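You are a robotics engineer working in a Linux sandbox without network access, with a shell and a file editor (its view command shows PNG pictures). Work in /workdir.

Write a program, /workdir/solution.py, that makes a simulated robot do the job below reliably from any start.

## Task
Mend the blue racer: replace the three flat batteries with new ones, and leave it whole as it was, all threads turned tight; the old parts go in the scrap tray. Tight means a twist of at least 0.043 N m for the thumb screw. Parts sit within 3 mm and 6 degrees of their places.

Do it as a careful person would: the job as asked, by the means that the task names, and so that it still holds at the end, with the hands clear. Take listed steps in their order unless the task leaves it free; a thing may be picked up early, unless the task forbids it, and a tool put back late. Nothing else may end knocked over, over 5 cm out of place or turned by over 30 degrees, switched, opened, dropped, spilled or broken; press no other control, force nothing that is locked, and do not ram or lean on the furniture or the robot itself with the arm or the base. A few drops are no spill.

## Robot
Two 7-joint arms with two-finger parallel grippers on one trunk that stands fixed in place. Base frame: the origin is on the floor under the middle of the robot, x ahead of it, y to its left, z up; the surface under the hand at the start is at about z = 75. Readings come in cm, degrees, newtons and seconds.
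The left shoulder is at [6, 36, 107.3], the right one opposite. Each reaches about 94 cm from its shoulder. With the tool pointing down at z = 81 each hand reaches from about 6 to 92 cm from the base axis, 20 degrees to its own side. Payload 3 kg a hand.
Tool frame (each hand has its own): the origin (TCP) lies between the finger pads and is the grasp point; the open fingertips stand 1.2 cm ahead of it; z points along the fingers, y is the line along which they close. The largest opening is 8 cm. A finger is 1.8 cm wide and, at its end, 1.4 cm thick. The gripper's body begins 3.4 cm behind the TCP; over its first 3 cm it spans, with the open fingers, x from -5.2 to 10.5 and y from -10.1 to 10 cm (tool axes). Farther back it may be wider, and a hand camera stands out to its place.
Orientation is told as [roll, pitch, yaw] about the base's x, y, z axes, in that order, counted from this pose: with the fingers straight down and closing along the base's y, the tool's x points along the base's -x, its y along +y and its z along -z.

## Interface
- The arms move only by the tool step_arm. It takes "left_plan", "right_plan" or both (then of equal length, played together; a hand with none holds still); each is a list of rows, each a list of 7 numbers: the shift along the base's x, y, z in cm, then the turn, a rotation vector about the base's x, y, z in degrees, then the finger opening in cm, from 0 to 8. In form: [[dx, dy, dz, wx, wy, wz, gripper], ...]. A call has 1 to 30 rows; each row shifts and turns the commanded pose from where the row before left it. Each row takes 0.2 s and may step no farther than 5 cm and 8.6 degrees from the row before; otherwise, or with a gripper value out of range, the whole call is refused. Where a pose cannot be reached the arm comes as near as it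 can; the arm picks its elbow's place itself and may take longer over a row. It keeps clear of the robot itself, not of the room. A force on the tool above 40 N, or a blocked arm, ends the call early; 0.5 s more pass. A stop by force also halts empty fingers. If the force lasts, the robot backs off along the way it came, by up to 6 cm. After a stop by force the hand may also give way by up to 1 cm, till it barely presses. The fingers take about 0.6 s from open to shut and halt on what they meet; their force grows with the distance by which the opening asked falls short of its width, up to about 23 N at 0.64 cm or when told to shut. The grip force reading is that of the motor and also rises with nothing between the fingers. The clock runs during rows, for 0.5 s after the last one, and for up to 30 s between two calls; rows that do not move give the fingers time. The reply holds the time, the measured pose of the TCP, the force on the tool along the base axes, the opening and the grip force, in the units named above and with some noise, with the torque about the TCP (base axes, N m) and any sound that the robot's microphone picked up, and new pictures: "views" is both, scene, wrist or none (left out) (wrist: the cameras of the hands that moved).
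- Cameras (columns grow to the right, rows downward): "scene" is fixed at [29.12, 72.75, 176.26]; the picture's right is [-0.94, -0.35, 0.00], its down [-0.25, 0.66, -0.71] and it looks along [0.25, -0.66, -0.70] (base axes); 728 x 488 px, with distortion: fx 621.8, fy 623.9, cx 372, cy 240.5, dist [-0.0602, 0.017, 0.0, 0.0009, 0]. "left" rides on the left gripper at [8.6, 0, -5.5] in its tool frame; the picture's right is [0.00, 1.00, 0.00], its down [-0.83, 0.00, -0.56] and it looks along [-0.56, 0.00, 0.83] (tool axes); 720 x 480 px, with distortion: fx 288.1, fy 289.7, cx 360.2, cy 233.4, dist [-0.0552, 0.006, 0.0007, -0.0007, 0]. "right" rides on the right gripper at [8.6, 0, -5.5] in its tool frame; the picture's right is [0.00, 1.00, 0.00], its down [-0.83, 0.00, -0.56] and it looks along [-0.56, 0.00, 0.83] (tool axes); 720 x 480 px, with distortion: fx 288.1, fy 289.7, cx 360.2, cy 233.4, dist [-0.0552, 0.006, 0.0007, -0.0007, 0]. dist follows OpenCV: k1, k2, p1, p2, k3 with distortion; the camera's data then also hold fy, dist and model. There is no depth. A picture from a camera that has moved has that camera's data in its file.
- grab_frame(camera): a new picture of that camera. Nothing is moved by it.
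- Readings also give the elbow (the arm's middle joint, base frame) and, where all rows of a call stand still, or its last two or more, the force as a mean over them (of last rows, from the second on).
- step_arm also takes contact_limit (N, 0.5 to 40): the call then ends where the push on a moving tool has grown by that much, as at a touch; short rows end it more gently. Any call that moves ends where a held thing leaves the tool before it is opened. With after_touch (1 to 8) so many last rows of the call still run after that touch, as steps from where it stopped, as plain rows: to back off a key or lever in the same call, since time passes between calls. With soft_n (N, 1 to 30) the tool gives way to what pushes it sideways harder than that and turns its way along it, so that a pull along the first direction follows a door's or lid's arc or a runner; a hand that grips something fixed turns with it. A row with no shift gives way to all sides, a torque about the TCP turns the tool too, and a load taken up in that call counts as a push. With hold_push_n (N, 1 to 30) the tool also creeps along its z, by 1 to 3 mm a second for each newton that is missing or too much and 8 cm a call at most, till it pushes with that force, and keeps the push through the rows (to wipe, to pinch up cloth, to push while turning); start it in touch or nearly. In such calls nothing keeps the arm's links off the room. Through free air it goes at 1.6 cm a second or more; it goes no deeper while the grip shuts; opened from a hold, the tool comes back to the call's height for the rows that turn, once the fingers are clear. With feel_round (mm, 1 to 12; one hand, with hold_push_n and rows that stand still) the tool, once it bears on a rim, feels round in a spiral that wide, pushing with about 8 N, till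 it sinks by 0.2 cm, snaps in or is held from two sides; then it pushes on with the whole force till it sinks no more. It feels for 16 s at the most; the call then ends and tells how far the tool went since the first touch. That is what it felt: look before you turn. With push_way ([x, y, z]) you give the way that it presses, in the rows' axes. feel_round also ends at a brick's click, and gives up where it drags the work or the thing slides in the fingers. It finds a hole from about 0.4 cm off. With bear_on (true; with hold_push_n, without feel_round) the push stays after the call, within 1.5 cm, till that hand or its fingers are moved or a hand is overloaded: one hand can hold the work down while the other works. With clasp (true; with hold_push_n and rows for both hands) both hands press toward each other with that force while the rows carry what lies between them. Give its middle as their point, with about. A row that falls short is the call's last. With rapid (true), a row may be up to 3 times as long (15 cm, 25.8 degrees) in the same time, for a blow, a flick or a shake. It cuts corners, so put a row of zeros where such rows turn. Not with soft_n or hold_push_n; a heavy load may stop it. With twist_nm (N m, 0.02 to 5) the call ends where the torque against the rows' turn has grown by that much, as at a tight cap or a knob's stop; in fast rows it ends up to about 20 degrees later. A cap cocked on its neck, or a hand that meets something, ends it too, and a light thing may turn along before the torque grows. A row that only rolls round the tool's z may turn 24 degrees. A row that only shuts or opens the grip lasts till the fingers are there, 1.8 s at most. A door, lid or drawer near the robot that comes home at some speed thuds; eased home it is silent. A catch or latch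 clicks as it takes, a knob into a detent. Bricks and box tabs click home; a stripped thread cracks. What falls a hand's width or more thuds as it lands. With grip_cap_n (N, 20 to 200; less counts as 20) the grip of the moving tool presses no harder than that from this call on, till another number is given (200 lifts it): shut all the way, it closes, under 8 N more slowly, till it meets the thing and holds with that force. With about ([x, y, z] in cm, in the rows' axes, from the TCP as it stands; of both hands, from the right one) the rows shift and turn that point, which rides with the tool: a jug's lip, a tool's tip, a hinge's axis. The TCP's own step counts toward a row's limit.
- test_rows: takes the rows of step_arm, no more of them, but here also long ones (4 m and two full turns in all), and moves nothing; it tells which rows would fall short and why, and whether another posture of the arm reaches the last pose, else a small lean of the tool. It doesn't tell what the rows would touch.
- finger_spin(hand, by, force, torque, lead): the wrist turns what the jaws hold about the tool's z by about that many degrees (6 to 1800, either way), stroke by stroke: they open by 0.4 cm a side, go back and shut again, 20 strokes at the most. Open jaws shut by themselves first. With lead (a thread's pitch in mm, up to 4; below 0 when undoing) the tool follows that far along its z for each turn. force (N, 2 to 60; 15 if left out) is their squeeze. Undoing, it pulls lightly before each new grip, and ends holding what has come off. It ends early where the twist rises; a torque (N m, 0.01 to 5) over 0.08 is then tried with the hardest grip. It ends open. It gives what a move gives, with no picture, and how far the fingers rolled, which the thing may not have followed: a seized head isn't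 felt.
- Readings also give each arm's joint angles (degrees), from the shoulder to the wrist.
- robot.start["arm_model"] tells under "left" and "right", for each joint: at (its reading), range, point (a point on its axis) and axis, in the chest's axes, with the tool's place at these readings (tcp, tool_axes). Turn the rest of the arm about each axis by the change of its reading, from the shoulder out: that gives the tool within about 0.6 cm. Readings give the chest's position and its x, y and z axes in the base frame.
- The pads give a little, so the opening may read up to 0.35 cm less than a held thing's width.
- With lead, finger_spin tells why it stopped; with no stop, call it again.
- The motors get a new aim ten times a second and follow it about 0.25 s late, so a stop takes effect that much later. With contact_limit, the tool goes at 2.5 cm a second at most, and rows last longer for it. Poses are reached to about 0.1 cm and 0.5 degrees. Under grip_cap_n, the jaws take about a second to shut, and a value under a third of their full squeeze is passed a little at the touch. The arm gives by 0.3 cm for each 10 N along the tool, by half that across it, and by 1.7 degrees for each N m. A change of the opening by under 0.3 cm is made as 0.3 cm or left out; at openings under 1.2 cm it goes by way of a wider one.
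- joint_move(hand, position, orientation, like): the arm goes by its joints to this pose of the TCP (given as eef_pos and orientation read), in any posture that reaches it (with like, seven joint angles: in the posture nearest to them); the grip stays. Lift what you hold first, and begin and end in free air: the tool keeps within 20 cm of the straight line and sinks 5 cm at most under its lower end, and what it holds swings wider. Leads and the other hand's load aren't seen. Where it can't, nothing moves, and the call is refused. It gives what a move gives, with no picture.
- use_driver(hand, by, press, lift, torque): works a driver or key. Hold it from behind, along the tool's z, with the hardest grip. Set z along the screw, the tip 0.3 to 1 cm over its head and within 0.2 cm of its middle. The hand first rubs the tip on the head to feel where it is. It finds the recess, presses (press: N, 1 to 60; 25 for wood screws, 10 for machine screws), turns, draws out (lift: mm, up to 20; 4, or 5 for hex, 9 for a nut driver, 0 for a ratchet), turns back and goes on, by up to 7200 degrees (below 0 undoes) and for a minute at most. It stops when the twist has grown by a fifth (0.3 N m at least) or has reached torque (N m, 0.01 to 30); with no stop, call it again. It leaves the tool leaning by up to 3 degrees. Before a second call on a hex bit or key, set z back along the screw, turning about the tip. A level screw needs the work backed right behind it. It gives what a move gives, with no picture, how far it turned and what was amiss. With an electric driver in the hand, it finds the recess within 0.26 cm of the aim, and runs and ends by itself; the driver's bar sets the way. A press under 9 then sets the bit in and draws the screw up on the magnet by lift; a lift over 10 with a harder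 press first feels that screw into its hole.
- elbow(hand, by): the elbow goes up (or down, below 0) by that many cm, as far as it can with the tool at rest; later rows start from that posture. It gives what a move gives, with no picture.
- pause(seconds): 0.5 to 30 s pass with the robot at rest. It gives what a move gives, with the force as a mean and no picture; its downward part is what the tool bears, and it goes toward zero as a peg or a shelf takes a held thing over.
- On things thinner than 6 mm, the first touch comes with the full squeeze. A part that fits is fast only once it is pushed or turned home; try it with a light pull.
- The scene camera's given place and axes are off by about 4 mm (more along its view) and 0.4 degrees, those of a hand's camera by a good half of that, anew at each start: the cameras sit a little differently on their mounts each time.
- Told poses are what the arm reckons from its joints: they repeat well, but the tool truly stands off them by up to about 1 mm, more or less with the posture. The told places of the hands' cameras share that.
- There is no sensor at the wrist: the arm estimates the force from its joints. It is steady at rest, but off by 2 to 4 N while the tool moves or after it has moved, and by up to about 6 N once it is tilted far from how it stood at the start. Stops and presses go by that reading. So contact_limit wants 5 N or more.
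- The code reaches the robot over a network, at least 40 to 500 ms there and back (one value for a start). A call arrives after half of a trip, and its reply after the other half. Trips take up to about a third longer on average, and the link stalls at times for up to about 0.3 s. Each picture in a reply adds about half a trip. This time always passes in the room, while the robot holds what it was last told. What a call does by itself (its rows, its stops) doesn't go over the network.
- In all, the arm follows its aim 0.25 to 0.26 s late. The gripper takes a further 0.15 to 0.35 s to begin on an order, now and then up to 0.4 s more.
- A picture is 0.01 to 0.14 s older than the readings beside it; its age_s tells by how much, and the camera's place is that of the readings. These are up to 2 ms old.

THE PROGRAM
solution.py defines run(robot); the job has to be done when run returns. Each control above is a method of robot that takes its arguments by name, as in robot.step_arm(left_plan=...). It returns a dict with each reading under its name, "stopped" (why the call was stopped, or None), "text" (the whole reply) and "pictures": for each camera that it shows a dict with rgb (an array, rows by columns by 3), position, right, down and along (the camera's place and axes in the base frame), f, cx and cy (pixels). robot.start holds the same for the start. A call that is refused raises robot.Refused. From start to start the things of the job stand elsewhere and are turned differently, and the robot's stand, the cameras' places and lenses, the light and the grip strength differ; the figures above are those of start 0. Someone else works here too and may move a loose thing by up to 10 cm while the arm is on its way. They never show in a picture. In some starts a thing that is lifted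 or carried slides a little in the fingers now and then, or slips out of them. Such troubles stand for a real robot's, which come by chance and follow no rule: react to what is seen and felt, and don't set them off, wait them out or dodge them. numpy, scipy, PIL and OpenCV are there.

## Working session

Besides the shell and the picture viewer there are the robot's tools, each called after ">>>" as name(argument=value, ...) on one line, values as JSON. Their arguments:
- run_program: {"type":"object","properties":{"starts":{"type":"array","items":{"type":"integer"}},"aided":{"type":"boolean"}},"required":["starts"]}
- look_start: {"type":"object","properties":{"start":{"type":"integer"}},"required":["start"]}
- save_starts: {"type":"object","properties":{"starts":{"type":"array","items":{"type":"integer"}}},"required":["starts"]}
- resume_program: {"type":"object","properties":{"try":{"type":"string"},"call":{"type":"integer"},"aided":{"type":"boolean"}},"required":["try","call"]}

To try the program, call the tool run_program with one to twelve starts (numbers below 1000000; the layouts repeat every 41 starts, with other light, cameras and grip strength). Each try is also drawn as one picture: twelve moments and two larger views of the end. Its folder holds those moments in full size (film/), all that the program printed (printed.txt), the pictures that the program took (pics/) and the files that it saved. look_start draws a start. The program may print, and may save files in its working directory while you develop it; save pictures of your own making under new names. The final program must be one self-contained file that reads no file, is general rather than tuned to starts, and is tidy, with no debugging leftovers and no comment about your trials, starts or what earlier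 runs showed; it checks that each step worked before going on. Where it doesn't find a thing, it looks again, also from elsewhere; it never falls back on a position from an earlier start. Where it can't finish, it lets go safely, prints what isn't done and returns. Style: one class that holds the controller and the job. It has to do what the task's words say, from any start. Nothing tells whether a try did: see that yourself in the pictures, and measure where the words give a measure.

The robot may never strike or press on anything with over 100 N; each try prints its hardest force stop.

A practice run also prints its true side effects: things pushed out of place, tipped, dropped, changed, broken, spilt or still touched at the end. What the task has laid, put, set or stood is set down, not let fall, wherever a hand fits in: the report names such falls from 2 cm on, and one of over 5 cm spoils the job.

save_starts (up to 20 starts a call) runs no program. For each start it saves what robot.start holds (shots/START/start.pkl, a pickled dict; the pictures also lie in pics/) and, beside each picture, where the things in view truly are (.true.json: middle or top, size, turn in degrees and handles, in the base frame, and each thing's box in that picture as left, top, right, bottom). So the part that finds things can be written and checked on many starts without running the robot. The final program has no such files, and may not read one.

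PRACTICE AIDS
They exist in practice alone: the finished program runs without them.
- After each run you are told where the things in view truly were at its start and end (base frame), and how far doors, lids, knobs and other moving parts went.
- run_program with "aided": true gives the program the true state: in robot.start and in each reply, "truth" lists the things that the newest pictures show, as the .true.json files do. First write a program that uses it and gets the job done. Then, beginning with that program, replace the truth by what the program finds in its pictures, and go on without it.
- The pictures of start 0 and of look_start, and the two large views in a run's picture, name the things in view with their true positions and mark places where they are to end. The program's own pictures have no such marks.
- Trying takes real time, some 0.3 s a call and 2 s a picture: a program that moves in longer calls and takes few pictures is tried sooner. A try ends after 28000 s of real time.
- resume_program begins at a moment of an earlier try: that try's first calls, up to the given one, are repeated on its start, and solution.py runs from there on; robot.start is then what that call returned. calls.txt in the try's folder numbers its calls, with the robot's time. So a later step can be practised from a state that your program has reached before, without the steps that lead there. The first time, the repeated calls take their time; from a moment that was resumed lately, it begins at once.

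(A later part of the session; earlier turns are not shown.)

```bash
            told_at=np.array(picture["position"]),
            told_axes=np.array([picture["right"], picture["down"], picture["along"]]),
            focal=np.array([picture["f"], picture["fy"]]),
            centre=np.array([picture["cx"], picture["cy"]])), self.mount[hand])
        view.clear[6:-38, 6:-6] = 1
        for finger in fingers(self.reading[hand + "_width"]):
            pad = finger[finger[:, 2] < 1]
            hide(view, place(self.tool(hand), np.r_[pad, pad * [1, 1, 0] + .8 * UP]))
            hide(view, place(self.tool(hand), finger[finger[:, 2] > 0]))
        if self.held:
            self.see_grasp(view)
            hide(view, place(self.tool() @ self.held.grasp, hull_of(self.held)))
        return view

    def look_round(self, point, height, yaws, back=0):
        """Views from above a point, with the hand turned to each yaw toward its inside."""
        views = []
        for yaw in yaws:
            turned = pose(point, yaw * SIDE[self.hand])
            aim = wound(self.hand, stance_of(turned @ pose((-back, 0, height))))
            inward = np.array([6, 36 * SIDE[self.hand]]) - aim[:2]
            aim[:2] += inward / np.linalg.norm(inward) * max(
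                1 - reach_left(self.hand, frame_of(aim)), 0) * 1.1
            self.travel(aim)
            views.append(self.look())
        return views

    def see_grasp(self, view):
        """Follows how the held thing lies between the fingers."""
        thing, tool = self.held, self.tool()
        found = max((fit([view], parts[:2 if "battery" in thing.name else 1], tool @ thing.grasp,
                         [.2, .02, .05, .3, 1, .3], .5, tool[:3, :3]) for parts in thing.looks),
                    key=lambda each: each.match)
        if found.match > .5:
            thing.grasp = within(tool, found.frame)

    def see_car(self, views, marks):
        """Brings the car's frame up to date from marks near the work."""
        found = fit(views, marks, self.car, [.3, .3, 0, 0, 0, 0], .4)
        if found.match < .45:
            return False
        self.car = found.frame
        return True

    def see(self, thing, views, span=1.0):
        """Looks for a thing near where it is thought to be."""
        turn = 0 if thing is self.screw and self.is_upright() else 6
        found = max((fit(views, parts[:2 if turn and thing is not self.cover else 1], thing.frame,
                         [.6, .6, .03 if len(views) < 2 else .2, 0, 0, turn], span)
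                     for parts in thing.looks), key=lambda each: each.match)
        thing.seen = found.match > .5 and not self.is_taken(thing, found.frame)
        if thing.seen:
            thing.frame = found.frame
        return thing.seen

    def is_upright(self):
        return self.screw.frame[2, 2] > .9

    def is_taken(self, thing, frame):
        return any(other.seen and other.name == thing.name and other is not thing
                   and distance(other.frame, frame) < 1.1 for other in self.things)

    def recognise(self, thing, views, middle, half):
        """Looks for a thing anywhere about the middle, on whatever it may lie."""
        best = SimpleNamespace(score=0)
        for parts, tilt in product(thing.looks, thing.lies):
            heights = self.car[2, 3] + height_at_rest(thing, tilt) + np.array(SUPPORTS)
            for frame in sweep(views, parts[:1], tilt, middle, half, heights, thing.turns,
                               thing.cell, 6):
                found = fit(views, parts[:1], frame, [.5, .5, .5, 4, 4, 6], .4)
                if found.match < .3 or self.is_taken(thing, found.frame):
                    continue
                for half_turn in (0, 180)[:len(parts)]:
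                    frame = nudge(found.frame, [0, 0, 0, 0, 0, half_turn], np.eye(3))
                    found_whole = fit(views, parts, frame, [.1, .1, .1, 2, 2, 6])
                    matches = sorted(fit([view], parts[:1], found_whole.frame, [.04] * 3 + [0] * 3)
                                     .match for view in views)
                    score = np.mean(matches[-2:]) + .5 * found_whole.match
                    if score > best.score:
                        best = SimpleNamespace(score=score, frame=found_whole.frame)
        thing.seen = best.score > .9
        if thing.seen:
            thing.frame = best.frame
        return thing.seen

    def search(self, thing):
        """Looks from all sides where the thing was last, and then along the whole board."""
        last = np.clip(within(self.car, thing.frame)[:2, 3], (-28, -4), (28, 16))
        spots = sorted(product((-22, 0, 22), (-4, 16)), key=lambda s: np.hypot(*(s - last)))
        for spot in [last, *spots]:
            point = place(self.car, [*spot, 0])
            if not self.held:
                self.use("left" if point[1] > 0 else "right")
                self.move(opening=8)
            views = self.look_round(point, 10, (45, -35, -115, -195))
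            if self.recognise(thing, views, point, 19):
                return
        raise LookupError(f"{thing.name} is nowhere to be seen")

    def find_car(self, views):
        """Finds the car roughly: two looks from different places have to agree."""
        guess, height = None, TABLE_HEIGHT - TABLE
        for y in (0, 0, 20, -20, 0, 0):
            frame = sweep(views, [BODY, MAT], 0, (65, 0), 50, [height], range(0, 360, 3), .4, 1)[0]
            self.car = fit(views, [BODY, MAT], frame, [1, 1, .3, 0, 0, 2], 1).frame
            if guess is not None and distance(guess, self.car) < 3:
                return views
            point = (min(self.car[0, 3] - 6, 65), self.car[1, 3] - 4 + y, height)
            guess = self.car
            if not self.held:
                self.use("left" if point[1] > 0 else "right")
            views = self.look_round(point, 20, (35, -45), back=4)
        raise LookupError("the racer is nowhere to be seen")

    def calibrate(self):
        """Finds how the camera sits on the hand at work, from views of the hole in the
        stand, whose height is felt. Returns the views."""
        self.move(opening=3)
        views = self.look_round(place(self.car, (-2, 5, 0)), 13, (40, -70), back=2)
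        self.car = fit(views[:1], [SEATED_HEAD, SWITCH, STAND_HOLE], self.car,
                       [1, 1, 0, 0, 0, 2], 1.2).frame
        views += self.look_round(place(self.car, (-5, 3, 0)), 7, (-180, -90, 0))
        hole = place(self.car, (*STAND, STAND_TOP))
        for turn, yaw in enumerate((55, -30, -120, -200)):
            aim = wound(self.hand, np.r_[hole + 5.5 * UP, yaw * SIDE[self.hand], 0])
            if turn == 0:
                self.travel(aim)
            self.descend(aim)
            views.append(self.look())
        sightings = [(view, fit([view], [STAND_HOLE], self.car, [1, 1, 0, 0, 0, 0], .9))
                     for view in views]
        sightings = [(view, project(view, place(found.frame, (*STAND, STAND_TOP))))
                     for view, found in sightings if found.match > .6]
        if len(sightings) < 5:
            raise RuntimeError("the stand does not show")

        def adjust(hole, height_doubt):
            def errors(x):
                gaps = [project(mounted(view, x[:6]), hole + x[6:]) - pixel
                        for view, pixel in sightings]
                return np.r_[np.ravel(gaps), x[:6] / .6, x[8] / height_doubt]
            solved = least_squares(errors, np.zeros(9), loss="cauchy", x_scale=.1)
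            if np.median(abs(solved.fun[:-7])) > .8:
                raise RuntimeError("the views of the stand do not agree")
            return solved.x[:6], hole + solved.x[6:]

        _, hole = adjust(hole, 2)
        aim = wound(self.hand, np.r_[hole + (FINGERTIP + 1.2) * UP, 0, 0])
        self.go(raised(aim, 3), opening=0)
        self.descend(aim)
        if not self.touch(2.2):
            raise RuntimeError("the stand is not felt")
        hole[2] = self.stance()[2] - FINGERTIP
        self.lift(4)
        self.mount[self.hand], hole = adjust(hole, .01)
        views = [mounted(view, self.mount[self.hand]) for view in views]
        self.car[:3, 3] += hole - place(self.car, (*STAND, STAND_TOP))
        found = fit(views[:5], [SEATED_HEAD, SWITCH, STAND_HOLE], self.car, [.4, .4, 0, 0, 0, 2], .5)
        if found.match < .45:
            raise RuntimeError("the racer is not where it seemed to be")
        self.car = found.frame
        return views

    # ----------------------------------------------------------------------- planning

    def obstacles(self, but):
        """The blocks of the jig and of all loose things but one, for intrusion()."""
        blocks = [(self.car, block) for block in JIG]
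        for thing in self.things:
            if thing.seen and thing is not but:
                level = frame_of(stance_of(thing.frame) * [1, 1, 1, 1, 0])
                points = place(within(level, thing.frame), hull_of(thing))
                low, high = points.min(0), points.max(0)
                own = [(*(low + high)[:2] / 2, *(high - low)[:2] / 2, high[2])]
                blocks += [(level, block) for block in (TRAY_WALLS if thing is self.tray else own)]
        return (np.array([np.linalg.inv(frame @ pose((x, y, top)))[:3]
                          for frame, (x, y, _, _, top) in blocks]),
                np.array([block[2:4] for _, block in blocks])[..., None])

    @staticmethod
    def intrusion(obstacles, points, margin):
        """How deep the deepest of the points is in a block."""
        frames, halves = obstacles
        local = frames[..., :3] @ points.T + frames[..., 3:]
        inside = (halves + margin - abs(local[:, :2])).min(1)
        return max(np.minimum(inside, -local[:, 2]).max(), 0)

    def strain(self, hand, stance, opening, obstacles):
        """How awkward a stance is: by tilt, stretch, twist and lack of room."""
        frame = frame_of(stance)
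        reach = reach_left(hand, frame)
        points = place(frame, np.concatenate([PALM - .3 * UP, *fingers(opening)]))
        return (.1 * abs(stance[4]) + .02 * max(15 - reach, 0) + 60 * max(.4 - reach, 0)
                + 3 * max(abs(wrist_roll(hand, stance)) - 158, 0)
                + 60 * self.intrusion(obstacles, points, .15))

    def plan_place(self, hand, thing, grasp, width, goals, obstacles):
        """The easiest stance that brings a held thing to one of the goals."""
        rolls = thing.looks[0][0][0] is BARREL and abs(grasp[1, 1]) > .9
        best = SimpleNamespace(cost=np.inf)
        for goal in goals:
            stance = stance_of(goal @ np.linalg.inv(grasp))
            for tilt in tilts(24) if rolls else [stance[4]]:
                at = goal[:3, 3] - place(pose(yaw=stance[3], tilt=tilt), grasp[:3, 3])
                aim = wound(hand, np.r_[at, stance[3], tilt])
                cost = self.strain(hand, aim, width + .8, obstacles) + 10 * max(abs(tilt) - 58, 0)
                if cost < best.cost:
                    best = SimpleNamespace(cost=cost, aim=aim, goal=goal)
        return best

    def plan_grip(self, thing, frame, goals, extra=None, hands=SIDE):
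        """The easiest grip on a thing at a frame that also serves for one of the goals."""
        obstacles, options = self.obstacles(thing), []
        lie = stance_of(frame)
        on_end = thing is self.screw and abs(frame[2, 2]) > .8
        frames = ([pose(lie[:3], yaw, 0 if frame[2, 2] > 0 else 180) for yaw in range(0, 180, 30)]
                  if on_end else [frame])
        for hand, frame, (turn, width, bite, most) in product(hands, frames, thing.grips):
            for tilt in tilts(0 if on_end and frame[2, 2] > 0 else most):
                turned = pose(yaw=stance_of(frame)[3] + turn, tilt=tilt)
                pad = [0, 0, bite - FINGERTIP]
                if thing is self.screw and tilt:
                    # A tilted finger holds it nearer to its low corner, to clear the ground.
                    room = height_at_rest(thing, lie[4]) - .26
                    pad[0] = np.sign(tilt) * np.clip(.9 - room / abs(turned[2, 0]), 0, .7)
                aim = wound(hand, stance_of(pose(lie[:3]) @ turned @ pose(-np.array(pad))))
                opening = min(width + 1.4, 7.6)
                cost = self.strain(hand, aim, opening, obstacles) + (hand != self.hand)
                cost += 4 * (abs(turn) == 90) + (extra(hand, aim) if extra else 0)
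                cost += 12 * sum(h == hand and np.linalg.norm((aim - a) / [1, 1, 1, 15, 15]) < 1
                                 for h, a in self.misses)
                options.append(SimpleNamespace(cost=cost, hand=hand, aim=aim, frame=frame,
                                               width=width, opening=opening, turn=turn))
        best = SimpleNamespace(cost=np.inf)
        for option in sorted(options, key=lambda each: each.cost):
            if option.cost >= min(best.cost, HOPELESS):
                break
            grasp = within(frame_of(option.aim), option.frame)
            option.cost += self.plan_place(option.hand, thing, grasp, option.width, goals,
                                           obstacles).cost
            best = min(best, option, key=lambda each: each.cost)
        return best

    def free(self, thing, goals):
        """Those goals at which the thing would have the most room."""
        obstacles = self.obstacles(thing)
        shape = np.concatenate([hull_of(thing) * [scale, scale, 0] for scale in (0, .5, 1)])
        crowding = [self.intrusion(obstacles, place(goal, shape), .3) for goal in goals]
        return [goal for goal, crowd in zip(goals, crowding) if crowd < min(crowding) + .05]

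    def rests(self, thing):
        return self.free(thing, [
            self.car @ pose((x, y, BOARD + height_at_rest(thing, tilt)), yaw, tilt)
            for x, y, yaw, tilt in thing.rests])

    def on_car(self, frames):
        return [self.car @ frame for frame in frames]

    # ----------------------------------------------------------------------- handling

    def reach_for(self, thing, plan):
        """Brings the open fingers round a thing, checking on the way that it is there."""
        self.use(plan.hand)
        self.travel(plan.aim, plan.opening)
        planned = thing.frame

        def aim():
            shift = stance_of(thing.frame) - stance_of(planned)
            shift[3] = (shift[3] + 180) % 360 - 180
            return plan.aim + shift * [1, 1, 1, 1, 0]

        self.sight(thing, [self.look()], 1.5)
        self.descend(raised(aim(), 2.3))
        self.sight(thing, [self.look()], .7)
        self.misses.append((plan.hand, aim()))
        self.settle(raised(aim(), 1.5))
        if self.lift(aim()[2] - self.stance()[2], step=.2, contact_limit=6):
            if self.stance()[2] > aim()[2] + .15:
                raise RuntimeError(f"the fingers do not get round {thing.name}")
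            self.lift(.1)
        else:
            self.settle(aim())

    def sight(self, thing, views, span):
        """Makes sure of a thing's place: by the car if it is seated there, else by itself."""
        if thing.seat is not None:
            self.see_car(views, [SWITCH, STAND_HOLE if thing is self.screw else THREAD_HOLE])
            thing.frame = self.car @ thing.seat
        elif not self.see(thing, views, span):
            raise RuntimeError(f"{thing.name} is not where it was")

    def close_on(self, thing, plan):
        self.move(opening=0, wait=3)
        if abs(self.reading[self.hand + "_width"] - plan.width) > .35:
            thing.seen, thing.seat = False, None
            raise RuntimeError(f"the fingers have missed {thing.name}")
        self.misses.clear()
        # The pads square the thing up and centre it between them.
        thing.grasp = within(frame_of(plan.aim), plan.frame)
        thing.grasp[[0, 2], 3] = within(self.tool(), thing.frame)[[0, 2], 3]
        thing.width, thing.seat, self.held = plan.width, None, thing

    def take(self, thing, goals, extra=None):
        """Picks a thing up in a grip that serves for one of the goals. If there is no such
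        grip, the thing is first laid on a free place where there is one."""
        for _ in range(3):
            if not thing.seen:
                self.search(thing)
            plan, via = self.plan_grip(thing, thing.frame, goals(), extra), None
            if plan.cost > EASY:
                rests = [rest for rest in self.rests(thing) if distance(rest, thing.frame) > 3
                         and self.plan_grip(thing, rest, goals()).cost < EASY]
                detour = self.plan_grip(thing, thing.frame, rests)
                if detour.cost + 10 < plan.cost:
                    plan, via = detour, rests
            if plan.cost > HOPELESS:
                raise LookupError(f"{thing.name} lies where no hand gets at it")
            self.reach_for(thing, plan)
            if thing is self.cover and distance(thing.frame, self.car @ COVER_SEAT) < 1:
                self.unlatch(plan)
            else:
                self.close_on(thing, plan)
                self.lift(1.8, step=.4)
            self.look()
            if via is None:
                return
            self.lay(via)
            thing.seen = False
        raise RuntimeError(f"{thing.name} gives no good grip")

    def aim_for(self, goals):
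        thing = self.held
        return self.plan_place(self.hand, thing, thing.grasp, thing.width, goals,
                               self.obstacles(thing))

    def lower(self, goal, depth, force=5):
        """Lowers the held thing on a goal from just above it, until it bears. Returns by
        how much it then stands too high."""
        aim = self.aim_for([goal]).aim
        self.settle(raised(aim, depth))
        self.touch(depth + .4, force)
        return self.stance()[2] - aim[2]

    def release(self, room=.8):
        thing, self.held = self.held, None
        thing.frame, thing.seen = self.tool() @ thing.grasp, True
        self.move(opening=min(thing.width + room, 8), wait=2)
        self.lift(3, step=1)

    def lay(self, goals, allowance=.5):
        """Lays the held thing down at the handiest of the goals."""
        for _ in range(3):
            plan = self.aim_for(goals)
            self.travel(plan.aim)
            self.look()
            stopped = self.lift(plan.aim[2] + 2 - self.stance()[2], step=.5, contact_limit=9)
            if not stopped and self.lower(plan.goal, 1.5) < allowance:
                return self.release(1.4 if self.held is self.cover else .8)
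            goals = [goal for goal in goals if distance(goal, plan.goal) > 1] or goals
        raise RuntimeError(f"there is no room to lay {self.held.name} down")

    def insert(self, goals, marks, shifts, allowance, force=5):
        """Brings the held thing into a place on the car or its board that fits it closely.
        Where it stands too high, it is tried again after each of the shifts."""
        plan = self.aim_for(self.on_car(goals))
        goal = within(self.car, plan.goal)
        self.travel(plan.aim)
        if marks and not self.see_car([self.look()], marks):
            self.find_marks(marks)
            self.travel(self.aim_for([self.car @ goal]).aim)
        self.descend(raised(self.aim_for([self.car @ goal]).aim, 2.2))
        view = self.look()
        if marks:
            self.see_car([view], marks)
        for shift in [(0, 0), *shifts]:
            if self.lower(self.car @ pose((*shift, 0)) @ goal, 1.3, force) < allowance:
                return
            self.lift(.8)
        raise RuntimeError(f"{self.held.name} does not go into its place")

    def find_marks(self, marks):
        """Looks for marks of the car from other sides, and then for the car as a whole."""
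        for _ in range(2):
            middle = np.mean([shape.mean(0) for shape, _ in marks], 0) * [1, 1, 0]
            views = self.look_round(place(self.car, middle), 8, (0, -90, -180), back=3)
            if any([self.see_car([view], marks) for view in views]):
                return
            height = self.car[2, 3]
            views = self.find_car(views)
            self.car[2, 3] = height
            self.car = fit(views, [SWITCH, STAND_HOLE, *marks], self.car, [1, 1, 0, 0, 0, 2], 1.2).frame
        raise RuntimeError("the marks on the racer do not show")

    def clear_hand(self):
        """Lays down what the hand holds, and takes the hand up and out of harm's way."""
        if self.held:
            try:
                self.lay(self.rests(self.held))
            except RuntimeError as trouble:
                print(trouble)
        if self.held:
            self.lift(-15, step=.3, contact_limit=6)
            self.release()
        if self.hand:
            self.move(opening=max(self.opening[self.hand], self.reading[self.hand + "_width"] + .8)
                      if self.reading[self.hand + "_width"] < 7.2 else 8)
            self.lift(max(self.car[2, 3] + 6 - self.stance()[2], 0), step=1)

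    def persist(self, step, *arguments):
        for _ in range(7):
            try:
                return step(*arguments)
            except RuntimeError as trouble:
                print(trouble)
                self.clear_hand()
        raise LookupError("a step keeps going wrong")

    # ---------------------------------------------------------------------- the steps

    def add(self, kind, seat, seated=False):
        thing = SimpleNamespace(**kind, frame=self.car @ seat, seat=seat if seated else None,
                                seen=True)
        self.things.append(thing)
        return thing

    def survey(self):
        views = [self.look(hand, self.robot.start["pictures"][hand]) for hand in SIDE]
        self.find_car(views)
        for hand in (self.hand, OTHER[self.hand]):
            self.use(hand)
            views = self.calibrate()
        self.things = []
        self.screw = self.add(SCREW, pose((*THREAD, SCREW_TIGHT)), seated=True)
        self.cover = self.add(COVER, COVER_SEAT, seated=True)
        self.flat = [self.add(FLAT_CELL, pose((x, 0, -.1)), seated=True) for x in sorted(SLOTS)]
        self.new = [self.add(NEW_CELL, clip) for clip in CLIPS]
        self.tray = self.add(TRAY, pose((0, 10, BOARD + 1.5)))
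        if not self.recognise(self.tray, views[:5], self.car[:3, 3], 35):
            self.search(self.tray)

    def over_thread(self, height, roll=0):
        """The upright stance over the thread, with the fingertips at a height."""
        stance = np.r_[place(self.car, (*THREAD, height + FINGERTIP)), 0, 0]
        stance[3] = SIDE[self.hand] * (roll - wrist_roll(self.hand, stance))
        return stance

    def feel_head(self):
        """The height of the screw's head above the chassis."""
        aim = self.over_thread(SCREW_LOOSE + 1)
        aim[3] = self.stance()[3]
        self.go(raised(aim, .5))
        self.go(aim, opening=0)
        self.touch(1.6)
        height = self.stance()[2] - FINGERTIP - self.car[2, 3]
        self.lift(1.2)
        return height

    def strokes(self, count, way):
        """Turns the screw by wrist strokes; upward of zero the way undoes it."""
        for _ in range(count):
            self.move([0, 0, 0, self.over_thread(0)[3] - 144 * way - self.stance()[3], 0], 2.6)
            self.move([0, 0, 0, 288 * way, 0], 0)
            if abs(self.reading[self.hand + "_width"] - 1.47) > .3:
                raise RuntimeError("the fingers have missed the screw")

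    def centre_on_head(self):
        """Finds the screw's head from two opposite sides, so that the errors cancel."""
        head = (disc(.77, -.425, .425, THREAD), WARM)
        frames = []
        for roll in (-90, 90):
            self.travel(self.over_thread(3, roll), 3) if roll < 0 else None
            self.descend(self.over_thread(3, roll))
            found = fit([self.look()], [head], self.car @ pose((0, 0, self.head_height - .425)),
                        [.5, .5, 0, 0, 0, 0], .6)
            if found.match < .5:
                return False
            frames.append(found.frame)
        self.car[:2, 3] = np.mean(frames, 0)[:2, 3]
        return True

    def screw_hand(self):
        frame = self.car @ pose((*THREAD, 2.4))
        return max(SIDE, key=lambda hand: reach_left(hand, frame))

    def unscrew(self):
        self.use(self.screw_hand())
        self.head_height = SCREW_TIGHT + .425
        if not self.centre_on_head():
            self.find_marks([SWITCH, SEATED_HEAD])
            raise RuntimeError("the screw's head does not show")
        self.tight_height = self.head_height = self.feel_head()
        for count in (8, 3, 3):
            self.go(self.over_thread(self.head_height + .5), opening=2.6)
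            self.descend(self.over_thread(self.tight_height - .21))
            self.settle(self.over_thread(self.tight_height - .21))
            self.strokes(count, 1)
            self.move(opening=2.6)
            self.lift(1.5)
            self.head_height = self.feel_head()
            if self.head_height > self.tight_height + .33:
                break
        else:
            raise RuntimeError("the screw does not come loose")
        self.go(self.over_thread(self.head_height + .5), opening=2.6)
        self.descend(self.over_thread(self.head_height - .575))
        self.strokes(1, 1)
        self.move(opening=2.6)
        self.lift(2)
        self.screw.seat = None
        self.screw.frame = self.car @ pose((*THREAD, self.head_height - .425))

    def stand_screw(self):
        """Puts the screw, from wherever it is, upright in its stand."""
        screw, goals = self.screw, upright(STAND, SCREW_STOOD)
        if not screw.seen:
            self.find_screw()
        if self.is_upright() and distance(screw.frame, self.car @ goals[0]) < .6:
            return
        self.take(screw, lambda: self.on_car(goals))
        self.insert(goals, [STAND_HOLE], ring(.12), .65)
        self.release(1.4)
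        screw.frame = self.car @ goals[0]
        if not self.see(screw, [self.look()], .3):
            raise RuntimeError("the screw has not stayed in its stand")

    def find_screw(self):
        self.search(self.screw)
        for hole, height in ((STAND, SCREW_STOOD), (THREAD, SCREW_LOOSE)):
            if distance(self.screw.frame, self.car @ pose((*hole, height))) < .6:
                self.screw.frame = pose(self.screw.frame[:3, 3])

    def unlatch(self, plan):
        """Pulls the cover off its catch, while the other hand holds the car down."""
        other = OTHER[self.hand]
        press = self.holding_stance(other, plan.aim)
        outside = press + [-3, 12 * SIDE[other], 10, 0, 0]
        try:
            self.go(outside, other, opening=3)
            self.go(raised(press, 1.2), other, step=2)
            if not self.touch(2.2, 6, other):
                raise RuntimeError("the other hand does not feel the racer")
            self.move(hand=other, wait=8, hold_push_n=15, bear_on=True, push_way=[0, 0, -1])
            self.close_on(self.cover, plan)
            self.lift(1.2, step=.1)
        finally:
            held, self.held = self.held, None
            self.move([0, 3 * SIDE[other], 4, 0, 0], hand=other, step=2)
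            self.move(outside - self.stance(other), hand=other)
            self.park(other)
            self.held = held

    def holding_stance(self, hand, facing):
        """The stance that presses on the chassis in front of the other hand's stance."""
        end = np.sign(frame_of(facing)[:3, 0] @ self.car[:3, 0])
        return wound(hand, stance_of(self.car @ pose((8.7 * end, 0, 1.5), 90 + 90 * end, -25)))

    def room_to_hold(self, hand, aim):
        """The cost of a grip on the seated cover that leaves the other hand no way in."""
        if distance(self.cover.frame, self.car @ COVER_SEAT) > 1:
            return 0
        press = frame_of(self.holding_stance(OTHER[hand], aim))
        return (HOPELESS * (frame_of(aim)[1, 0] * SIDE[hand] > 0)
                + 20 * max(.4 - reach_left(OTHER[hand], press), 0))

    def remove_cover(self):
        if not self.cover.seen:
            self.search(self.cover)
        if self.cover.frame[2, 3] < self.car[2, 3] + BOARD + .8:
            return
        self.take(self.cover, lambda: self.rests(self.cover), self.room_to_hold)
        self.lay(self.rests(self.cover))

    def in_tray(self, cell):
        return (abs(within(self.tray.frame, cell.frame)[:3, 3]) < [4, 5, 1.3]).all()

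    def see_tray(self):
        if not self.see(self.tray, [self.look()], 1.5):
            self.search(self.tray)

    def scrap(self, cell):
        def lanes():
            return self.free(cell, [self.tray.frame @ lane for lane in TRAY_LANES])

        if not cell.seen:
            self.search(cell)
        if self.in_tray(cell):
            return
        self.take(cell, lanes)
        self.travel(self.aim_for(lanes()).aim)
        self.see_tray()
        self.lay(lanes(), 1.5)
        self.travel(self.stance())
        self.see_tray()
        if not self.in_tray(cell):
            raise RuntimeError("a flat battery has missed the tray")

    def read_bay(self):
        """Reads from the marks in the empty bay on which side each slot has its plus."""
        self.use(max(SIDE, key=lambda hand: reach_left(hand, self.car) + 3 * (hand == self.hand)))
        views = self.look_round(self.car[:3, 3], 6, (-90, -180, 0), back=-2)
        self.plus = {}
        for slot in SLOTS:
            match = {side: fit(views, [plus_mark(slot, side)], self.car, [.1, .1, 0, 0, 0, 0], .2).match
                     for side in (1, -1)}
            self.plus[slot] = max(match, key=match.get)
            if match[self.plus[slot]] < match[-self.plus[slot]] + .2:
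                self.find_marks([SWITCH, THREAD_HOLE])
                raise RuntimeError("the marks in the bay do not show")
        marks = [SWITCH, THREAD_HOLE, *(plus_mark(*mark) for mark in self.plus.items())]
        self.car = fit(views, marks, self.car, [.2, .2, 0, 0, 0, .5]).frame

    def cell_seat(self, slot):
        return pose((slot, -.08 * self.plus[slot], -.1), 90 - 90 * self.plus[slot])

    def fill(self, slot):
        seat = self.cell_seat(slot)
        spare = [cell for cell in self.new if cell.seat is None]
        for cell in spare:
            if not cell.seen:
                self.search(cell)
        cell = min(spare, key=lambda each: self.plan_grip(each, each.frame, [self.car @ seat]).cost
                   - HOPELESS * (each.frame[2, 3] > self.car[2, 3] - 1))
        self.take(cell, lambda: [self.car @ seat],
                  lambda hand, aim: EASY * 2 * (abs(frame_of(aim)[:3, 1] @ cell.frame[:3, 1]) < .5))
        marks = [plus_mark(x, self.plus[x]) for x in SLOTS[SLOTS.index(slot):]]
        self.insert([seat], marks, [(0, y) for y in (.07, -.07, .14, -.14, .22, -.22)], .3)
        self.release()
        cell.frame = self.car @ seat
        if not self.see(cell, [self.look()], .3) or distance(cell.frame, self.car @ seat) > .35:
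            cell.seen = False
            raise RuntimeError("a new battery does not lie in its slot")
        cell.seat = seat

    def refit_cover(self):
        self.take(self.cover, lambda: [self.car @ COVER_SEAT], self.room_to_hold)
        self.insert([COVER_SEAT], [], ring(.15) + ring(.3), .12, force=16)
        self.release(1.5)
        self.cover.seat = COVER_SEAT

    def start_screw(self):
        """Takes the screw from its stand, and turns it into its thread."""
        screw, goals = self.screw, upright(THREAD, SCREW_LOOSE, range(-90, 91, 45))
        self.stand_screw()
        self.take(screw, lambda: self.on_car(goals),
                  lambda hand, aim: 10 * (hand != self.screw_hand()))
        self.insert(goals, [TAB_HOLE], ring(.1) + ring(.2), .17)
        self.held = None
        screw.frame = self.car @ goals[0]
        self.car[:2, 3] += (self.tool() @ screw.grasp - screw.frame)[:2, 3]
        self.move([0, 0, 0, self.over_thread(0)[3] - 144 - self.stance()[3], 0])
        self.move(opening=2.6)
        aim = self.over_thread(self.tight_height - .2)
        aim[3] = self.stance()[3]
        self.settle(aim)
        self.strokes(5, -1)
        self.move(opening=2.6)
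        self.lift(1.5)
        self.head_height = self.feel_head()
        if self.head_height > self.tight_height + .25:
            screw.seen = False
            raise RuntimeError("the screw has not caught its thread")

    def tighten(self):
        aim = self.over_thread(self.tight_height - .2)
        self.go(raised(aim, 1.5), opening=2.6)
        stops = 0
        for _ in range(6):
            aim[3] = self.stance()[3]
            self.settle(aim)
            self.reading = self.robot.finger_spin(hand=self.hand, by=540, force=20, lead=.7,
                                                  torque=.06)
            self.opening[self.hand] = self.reading[self.hand + "_width"]
            stops += "twist" in (self.reading["stopped"] or "")
            if stops == 2:
                break
        self.move(opening=2.6)
        self.lift(1.5)
        if stops < 2 or abs(self.feel_head() - self.tight_height) > .1:
            raise RuntimeError("the screw is not tight yet")

    def run(self):
        steps = [("find the racer", self.survey),
                 ("undo the thumb screw", self.unscrew),
                 ("put the screw in its stand", self.stand_screw),
                 ("take the cover off", self.remove_cover),
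                 *[(f"scrap flat battery {k + 1}", lambda k=k: self.scrap(self.flat[k]))
                   for k in range(3)],
                 ("read the bay's marks", self.read_bay),
                 *[(f"fit new battery {k + 1}", lambda k=k: self.fill(SLOTS[k])) for k in range(3)],
                 ("put the cover back", self.refit_cover),
                 ("put the thumb screw back", self.start_screw),
                 ("tighten the thumb screw", self.tighten)]
        try:
            while steps:
                self.persist(steps[0][1])
                steps.pop(0)
            print("The racer is mended.")
        except (LookupError, self.robot.Refused) as trouble:
            print(f"Stopped: {trouble}. Not done: {', '.join(name for name, _ in steps)}.")
            self.clear_hand()
        if self.hand:
            self.park(self.hand)


def ring(radius):
    return [(radius * np.cos(a), radius * np.sin(a)) for a in np.radians([0, 180, 90, 270, 45, 225, 135, 315])]


def run(robot):
    BatteryChange(robot).run()
E
cat > wrap.py <<'E'
"""dev wrapper: logs every call, every fit and (aided) the true errors"""
import sys,pickle,time,traceback,json,os,numpy as np,cv2
import final as F
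CFG=json.load(open('/workdir/cfg.json')) if os.path.exists('/workdir/cfg.json') else {}
def r2(x): return np.round(np.asarray(x,float),2).tolist()
def stack(n=4):
    out=[];f=sys._getframe(2)
    while f:
        if f.f_code.co_filename.endswith('final.py') and f.f_code.co_name not in('move','lift','persist','run','<lambda>','<genexpr>','<listcomp>','<dictcomp>','go'): out.append(f.f_code.co_name)
        f=f.f_back
    return '<'.join(out[:n])
class Proxy:
    def __init__(s,r): s.r=r;s.start=r.start;s.Refused=r.Refused;s.f=open('log.txt','w');s.truth=r.start.get('truth') or [];s.hook=None;s.t=0
    def log(s,*a): print(*a,file=s.f,flush=True)
    def __getattr__(s,name):
        def call(**kw):
            if s.hook: kw=s.hook(name,kw) or kw
            r=getattr(s.r,name)(**kw)
            if r.get('truth') and r.get('pictures'): s.truth=r['truth']
            if name=='grab_frame': s.log(f'c{s.r._n-1} PIC',kw['camera']);return r
            h=kw.get('hand') or ('left' if 'left_plan' in kw else 'right');s.t=r['time']
            ex=[t[:170] for t in r['text'].split('\n') if not t.startswith(('time','left_','right_','chest','left joints','right joints','stopped in'))]
            s.log(f"c{s.r._n-1} {r['time']}",h[0],stack(3),r[h+'_eef_pos'],r[h+'_orientation'],'Fz',r[h+'_wrist_force'][2],'Mz',r[h+'_moment'][2],'w',r[h+'_width'],'j7',r[h+'_joint angles'][6],(r['stopped'] or '')[:60],ex or '')
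            return r
        return call
NAMES={'the thumb screw':'thumb screw','the cover':'cell cover','a flat battery':'flat battery','a new battery':'fresh battery','the scrap tray':'scrap tray'}
def true_err(P,thing,frame):
    c=[t for t in P.truth if t['name']==NAMES[thing.name]]
    if not c: return None
    off={'the thumb screw':(0,0,-.575),'the cover':(-.95,0,0),'a new battery':(0,.1,0)}.get(thing.name,(0,0,0))
    p=F.place(frame,off);t=min(c,key=lambda t:np.linalg.norm(t['centre']-p));return r2(p-t['centre']),t['yaw'],t['tilt']
def run(robot):
    P=Proxy(robot);fit0=F.fit;views=[];fits=[]
    def fit(vs,parts,frame,slack,span=0,axes=None):
        r=fit0(vs,parts,frame,slack,span,axes);st=stack(2)
        if not st.startswith('recognise'):
            P.log('     fit',st,[v.n for v in vs],'m',round(r.match,2),'d',r2((F.stance_of(r.frame)-F.stance_of(frame)+180)%360-180))
            fits.append((st,[v.n for v in vs],parts,frame,r.frame,r.match,slack,span,axes))
        return r
    F.fit=fit;m0=F.mounted
    def mounted(v,m):
        if not hasattr(v,'n'): v.n=len(views);v.call=P.r._n-1;v.truth=P.truth;views.append(v)
        return m0(v,m)
    F.mounted=mounted
    class Job(F.BatteryChange):
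        def look(s,hand=None,picture=None):
            v=super().look(hand,picture);v.hand=hand or s.hand;v.tool=s.tool(v.hand);v.width=s.reading[v.hand+'_width'];v.car=None if s.car is None else s.car.copy();v.st=stack(3);return v
        def see(s,thing,vs,*a,**k):
            ok=super().see(thing,vs,*a,**k);P.log('   SEE',thing.name,ok,r2(F.stance_of(thing.frame)),'err',true_err(P,thing,thing.frame));return ok
        def recognise(s,thing,*a,**k):
            t=time.time();ok=super().recognise(thing,*a,**k);P.log('   RECOGNISE',thing.name,ok,r2(F.stance_of(thing.frame)),'err',true_err(P,thing,thing.frame),'t',round(time.time()-t,1));return ok
        def see_grasp(s,v):
            super().see_grasp(v);P.log('   GRASP',s.held.name,r2(F.stance_of(s.held.grasp)),'err',true_err(P,s.held,s.tool()@s.held.grasp))
        def see_car(s,*a,**k):
            ok=super().see_car(*a,**k);P.log('   CAR',ok,r2(F.stance_of(s.car)));return ok
        def calibrate(s):
            r=super().calibrate();P.log('   CAL',s.hand,r2(s.mount[s.hand]),r2(F.stance_of(s.car)));return r
        def reach_for(s,thing,plan,*a):
            P.log('   PLAN',thing.name,plan.hand,r2(plan.aim),'cost',round(plan.cost,1));return super().reach_for(thing,plan,*a)
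        def lower(s,*a,**k):
            e=super().lower(*a,**k);P.log('   LOWER',s.held.name,round(e,2));return e
        def feel_head(s):
            e=super().feel_head();P.log('   HEAD',round(e,2));return e
        def persist(s,step,*a):
            P.log('STEP',getattr(step,'__name__',''));return super().persist(step,*a)
    F.print=lambda *a:(print(f'c{P.r._n-1}',*a),P.log('PRINT',*a))
    job=Job(P)
    if CFG.get('faults'):
        import faults;faults.install(P,job,CFG,stack)
    try: job.run()
    except Exception: P.log(traceback.format_exc());print(traceback.format_exc()[-700:])
    finally:
        for v in views: v.clear=np.packbits(v.clear);del v.log
        pickle.dump((views,fits),open('fits.pkl','wb'));print('t',P.t)
E
cat > build.sh <<'E'
#!/bin/sh
cd /workdir; cat p1.py p2.py > final.py; python3 -c "import final" || exit 1
if [ "$1" = final ]; then cp final.py solution.py; else printf 'import sys\nsys.path.insert(0,"/workdir")\nfrom wrap import run\n' > solution.py; fi
E
chmod +x build.sh; ./build.sh; wc -l final.py
```

```text
1192 final.py
```

>>> run_program(starts=[3], aided=true)

```text
start 3: the program ran to its end; ended at 867 s after 408 calls; force stops 0; side effects: none; picture: runs/027_start3/film.png
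truly, at the start (base frame, cm): fresh battery middle [64.3, -19.7, 77.7], turned -90.0 degrees; fresh battery middle [64.3, -23.5, 77.7], turned -90.0 degrees; fresh battery middle [64.3, -27.3, 77.7], turned -90.0 degrees; cell cover middle [73.3, -3.9, 83.6], turned -90.0 degrees; thumb screw middle [73.3, -8.9, 83.5], turned -90.0 degrees; rally scrap top [65.5, 17.7, 76.8], turned -90.0 degrees; scrap tray middle [65.5, 17.7, 77.9], turned -90.0 degrees; blue racer middle [73.3, -3.2, 80.5], turned -90.0 degrees; battery job board middle [70.5, -3.0, 78.6], turned -90.0 degrees
truly, at the end (base frame, cm): fresh battery middle [73.2, -3.1, 83.0], turned 89.0 degrees; fresh battery middle [73.3, -5.6, 83.0], turned -91.0 degrees; fresh battery middle [73.3, -0.6, 83.0], turned -91.0 degrees; cell cover middle [73.3, -3.9, 83.6], turned -91.0 degrees; thumb screw middle [73.2, -8.9, 83.5], turned 24.0 degrees; flat battery middle [67.0, 17.7, 77.5], turned 179.0 degrees; flat battery middle [65.4, 17.9, 77.5], turned 0.0 degrees; flat battery middle [63.3, 17.7, 77.5], turned 179.0 degrees; rally scrap top [65.6, 17.8, 76.8], turned -90.0 degrees
truly, parts that move: test button slides from 0 (shut) to 3 (open) mm: -0 at the start, -0 to -0 on the way, -0 at the end; tester spring slides from 0 (shut) to 3 (open) mm: -0 at the start, -0 to -0 on the way, -0 at the end; tester needle turns from 0 (shut) to 85 (open) degrees: 0 at the start, 0 to 0 on the way, 0 at the end; charger switch slides from 0 (shut) to 14 (open) mm: 0 at the start, 0 to 0 on the way, 0 at the end; front charger spring slides from 0 (shut) to 3 (open) mm: -0 at the start, -0 to -0 on the way, -0 at the end; green box lid turns from 0 (shut) to 115 (open) degrees: -0 at the start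, -0 to -0 on the way, -0 at the end
c406 The racer is mended.
t 866.6
```

```bash
cd /workdir && wc -l p1.py p2.py; grep -E "STEP|SEE|RECOG|GRASP|CAL |PLAN|LOWER|HEAD|PRINT|heard|CAR False|twist" runs/027_start3/log.txt | cut -c1-210
```

```text
  234 p1.py
  958 p2.py
 1192 total
STEP survey
   CAL right [0.05, -0.03, 0.05, 0.07, -0.27, 0.23] [73.28, -3.08, 83.13, 89.77, -0.0]
   CAL left [-0.22, 0.27, -0.0, 0.16, 0.02, 0.09] [73.24, -2.96, 83.07, 90.06, -0.0]
   RECOGNISE the scrap tray True [65.36, 17.64, 77.99, -0.58, -0.64] err ([-0.14, -0.06, 0.09], -90.0, 0) t 0.5
STEP unscrew
   HEAD 1.39
   HEAD 1.84
STEP stand_screw
   PLAN the thumb screw right [73.32, -8.99, 85.53, 0.0, 0.0] cost 0.1
   SEE the thumb screw True [73.36, -8.99, 84.49, 90.06, -0.0] err ([0.06, -0.09, 0.01], -24.0, 0)
   SEE the thumb screw True [73.42, -8.98, 84.49, 90.06, -0.0] err ([0.12, -0.08, 0.01], -24.0, 0)
   GRASP the thumb screw [-0.09, -0.0, -1.04, 0.0, 0.02] err ([0.03, -0.01, -0.04], -24.0, 0)
   GRASP the thumb screw [-0.14, -0.0, -1.04, 0.0, 0.02] err ([-0.07, -0.07, 0.03], -24.0, 0)
   GRASP the thumb screw [-0.14, -0.01, -1.04, 0.0, 0.01] err ([0.02, -0.01, 0.05], -24.0, 0)
   LOWER the thumb screw 0.82
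   LOWER the thumb screw 0.06
   SEE the thumb screw True [62.07, -13.48, 78.24, 90.06, -0.0] err ([-0.03, -0.08, -0.03], -23.0, 0)
STEP remove_cover
   PLAN the cover right [73.24, -2.96, 84.52, 90.06, 0.0] cost 0.3
c141 323.1 r unlatch<take<remove_cover [73.27, -3.0, 85.79] [-0.2, -0.1, 89.9] Fz 0.0 Mz -0.09 w 5.84 j7 -62.3  ['heard: pop']
   GRASP the cover [0.59, 0.01, -1.0, -0.03, 0.04] err ([-0.02, 0.53, -0.05], -90.0, 0)
   GRASP the cover [0.59, 0.01, -1.0, -0.03, 0.04] err ([0.01, 0.55, -0.03], -90.0, 0)
   LOWER the cover 0.01
STEP <lambda>
   PLAN a flat battery right [73.24, -5.46, 84.64, 90.06, 0.0] cost 0.4
   GRASP a flat battery [0.07, -0.0, -1.69, -0.05, 0.02] err ([-0.01, 0.03, -0.04], -90.0, 0)
   GRASP a flat battery [0.07, -0.0, -1.69, -0.08, 0.01] err ([0.12, 0.08, -0.07], 179.0, 0)
   SEE the scrap tray True [65.35, 17.65, 77.99, -0.93, -0.64] err ([-0.15, -0.05, 0.09], -90.0, 0)
   GRASP a flat battery [0.02, -0.0, -1.69, -0.09, 0.0] err ([0.06, 0.07, -0.06], 179.0, 0)
   LOWER a flat battery -0.13
   SEE the scrap tray True [65.38, 17.66, 77.99, -1.06, -0.64] err ([-0.12, -0.04, 0.09], -90.0, 0)
STEP <lambda>
   PLAN a flat battery right [73.24, -2.96, 84.64, 90.06, 0.0] cost 0.7
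   GRASP a flat battery [0.15, 0.0, -1.64, -0.02, 0.01] err ([0.07, 0.04, -0.03], 90.0, 0)
   GRASP a flat battery [0.1, 0.0, -1.64, -0.04, 0.01] err ([0.05, -0.13, 0.03], -1.0, 0)
   SEE the scrap tray True [65.4, 17.68, 77.99, -0.19, -0.64] err ([-0.1, -0.02, 0.09], -90.0, 0)
   GRASP a flat battery [0.1, 0.0, -1.64, -0.04, 0.0] err ([0.11, -0.13, 0.03], -1.0, 2)
   LOWER a flat battery -0.14
   SEE the scrap tray True [65.41, 17.68, 77.99, -0.43, -0.64] err ([-0.09, -0.02, 0.09], -90.0, 0)
STEP <lambda>
   PLAN a flat battery right [73.24, -0.46, 84.64, 90.06, 0.0] cost 2.4
   GRASP a flat battery [0.41, -0.0, -1.72, 0.01, -0.01] err ([-0.06, 0.23, -0.09], -90.0, 1)
   GRASP a flat battery [0.41, -0.0, -1.72, 0.01, -0.01] err ([0.33, 0.13, 0.02], 180.0, 16)
   SEE the scrap tray True [65.45, 17.69, 77.98, -0.56, -0.64] err ([-0.05, -0.01, 0.08], -90.0, 0)
   GRASP a flat battery [0.41, -0.0, -1.72, 0.01, -0.01] err ([0.35, 0.06, 0.01], 179.0, 16)
   LOWER a flat battery -0.1
   SEE the scrap tray True [65.46, 17.75, 77.98, -0.49, -0.64] err ([-0.14, -0.05, 0.08], -90.0, 0)
STEP read_bay
STEP <lambda>
   PLAN a new battery right [64.34, -19.67, 79.34, -89.94, 0.0] cost 0.2
   SEE a new battery True [64.26, -19.8, 77.67, -91.03, 0.0] err ([0.06, -0.1, -0.03], -90.0, 0)
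   SEE a new battery True [64.25, -19.85, 77.67, -91.48, 0.0] err ([0.05, -0.15, -0.03], -90.0, 0)
   GRASP a new battery [-0.09, -0.0, -1.68, -0.01, -0.03] err ([0.07, -0.09, 0.02], -90.0, 0)
   GRASP a new battery [-0.05, 0.0, -1.67, 0.07, -0.01] err ([-0.03, 0.02, -0.08], 92.0, 1)
   GRASP a new battery [-0.13, -0.01, -1.69, 0.11, -0.03] err ([-0.04, -0.06, -0.02], 91.0, 1)
   LOWER a new battery -0.0
   SEE a new battery True [73.3, -3.1, 82.97, 88.94, -0.0] err ([-0.1, -0.0, -0.03], 91.0, 0)
STEP <lambda>
   PLAN a new battery right [64.34, -23.47, 79.34, 90.06, 0.0] cost 0.2
   SEE a new battery True [64.25, -23.55, 77.67, -89.39, 0.0] err ([0.05, -0.05, -0.03], -90.0, 0)
   SEE a new battery True [64.27, -23.47, 77.67, -89.63, 0.0] err ([0.07, 0.03, -0.03], -90.0, 0)
   GRASP a new battery [0.03, -0.01, -1.63, 179.94, -0.01] err ([0.03, 0.06, -0.01], -90.0, 0)
   GRASP a new battery [-0.03, -0.01, -1.62, 179.95, -0.01] err ([0.06, 0.02, -0.02], -91.0, 0)
   GRASP a new battery [-0.07, -0.01, -1.62, 179.91, -0.01] err ([0.07, 0.01, 0.03], -91.0, 0)
   LOWER a new battery 0.03
   SEE a new battery True [73.17, -5.68, 82.97, -88.76, 0.0] err ([0.07, -0.08, -0.03], -90.0, 0)
STEP <lambda>
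   PLAN a new battery right [64.35, -27.27, 79.34, 90.06, 0.0] cost 0.2
   SEE a new battery True [64.25, -27.37, 77.67, -89.47, 0.0] err ([0.05, -0.07, -0.03], -90.0, 0)
   SEE a new battery True [64.26, -27.29, 77.67, -89.5, 0.0] err ([0.06, 0.01, -0.03], -90.0, 0)
   GRASP a new battery [0.08, -0.01, -1.65, 179.94, -0.01] err ([-0.02, 0.0, -0.02], -90.0, 0)
   GRASP a new battery [0.07, -0.0, -1.65, 179.91, -0.0] err ([0.11, 0.05, -0.03], -91.0, 0)
   GRASP a new battery [0.06, -0.0, -1.65, 179.89, 0.0] err ([0.06, 0.03, -0.04], -90.0, 0)
   LOWER a new battery -0.0
   SEE a new battery True [73.17, -0.62, 82.97, -88.65, 0.0] err ([0.07, -0.01, -0.03], -90.0, 0)
STEP refit_cover
   PLAN the cover right [76.32, -23.69, 77.83, 90.47, 0.0] cost 0.3
   SEE the cover True [76.33, -24.3, 76.88, 90.48, -0.06] err ([0.03, 0.05, -0.02], -89.0, 0)
   SEE the cover True [76.32, -24.32, 76.88, 90.37, -0.06] err ([0.02, 0.03, -0.02], -89.0, 0)
   GRASP the cover [-0.1, 0.0, -0.93, -0.03, -0.03] err ([0.02, -0.12, -0.05], -89.0, 0)
   GRASP the cover [-0.1, 0.0, -0.93, -0.03, -0.03] err ([-0.03, -0.11, -0.03], -90.0, 1)
c345 650.2 r touch<lower<insert [73.27, -3.03, 84.51] [-0.1, -0.2, 89.8] Fz 5.5 Mz 0.15 w 5.84 j7 -60.2  ['heard: snap']
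   LOWER the cover 0.01
STEP start_screw
   PLAN the thumb screw right [62.07, -13.48, 79.29, 0.0, 0.0] cost 0.1
   SEE the thumb screw True [62.1, -13.46, 78.24, 90.06, -0.0] err ([-0.0, -0.06, -0.03], -23.0, 0)
   SEE the thumb screw True [62.13, -13.44, 78.24, 90.06, -0.0] err ([0.03, -0.04, -0.03], -23.0, 0)
   GRASP the thumb screw [0.03, -0.0, -1.01, -0.0, -0.03] err ([0.12, -0.02, -0.06], -22.0, 1)
   GRASP the thumb screw [-0.02, 0.0, -1.01, -0.0, -0.07] err ([0.03, -0.04, -0.1], 23.0, 1)
   GRASP the thumb screw [0.01, -0.0, -1.01, -0.0, -0.09] err ([0.01, 0.03, -0.0], 23.0, 1)
   LOWER the thumb screw -0.02
   HEAD 1.52
STEP tighten
c397 824.0 r tighten [73.28, -8.92, 85.48] [-0.1, 0.0, 69.9] Fz -1.3 Mz 0.01 w 2.48 j7 -42.2 the twist at the wrist rose to the torque asked for ['fingers rolled: 102.0', 'strokes: 4', 'stopped: the twist at th
c400 851.0 r tighten [73.2, -8.87, 85.41] [0.3, -0.2, 95.4] Fz 0.6 Mz 0.05 w 2.48 j7 -65.5 the twist at the wrist rose to the torque asked for ['fingers rolled: 90.0', 'strokes: 4', 'stopped: the twist at the w
   HEAD 1.42
PRINT The racer is mended.
```

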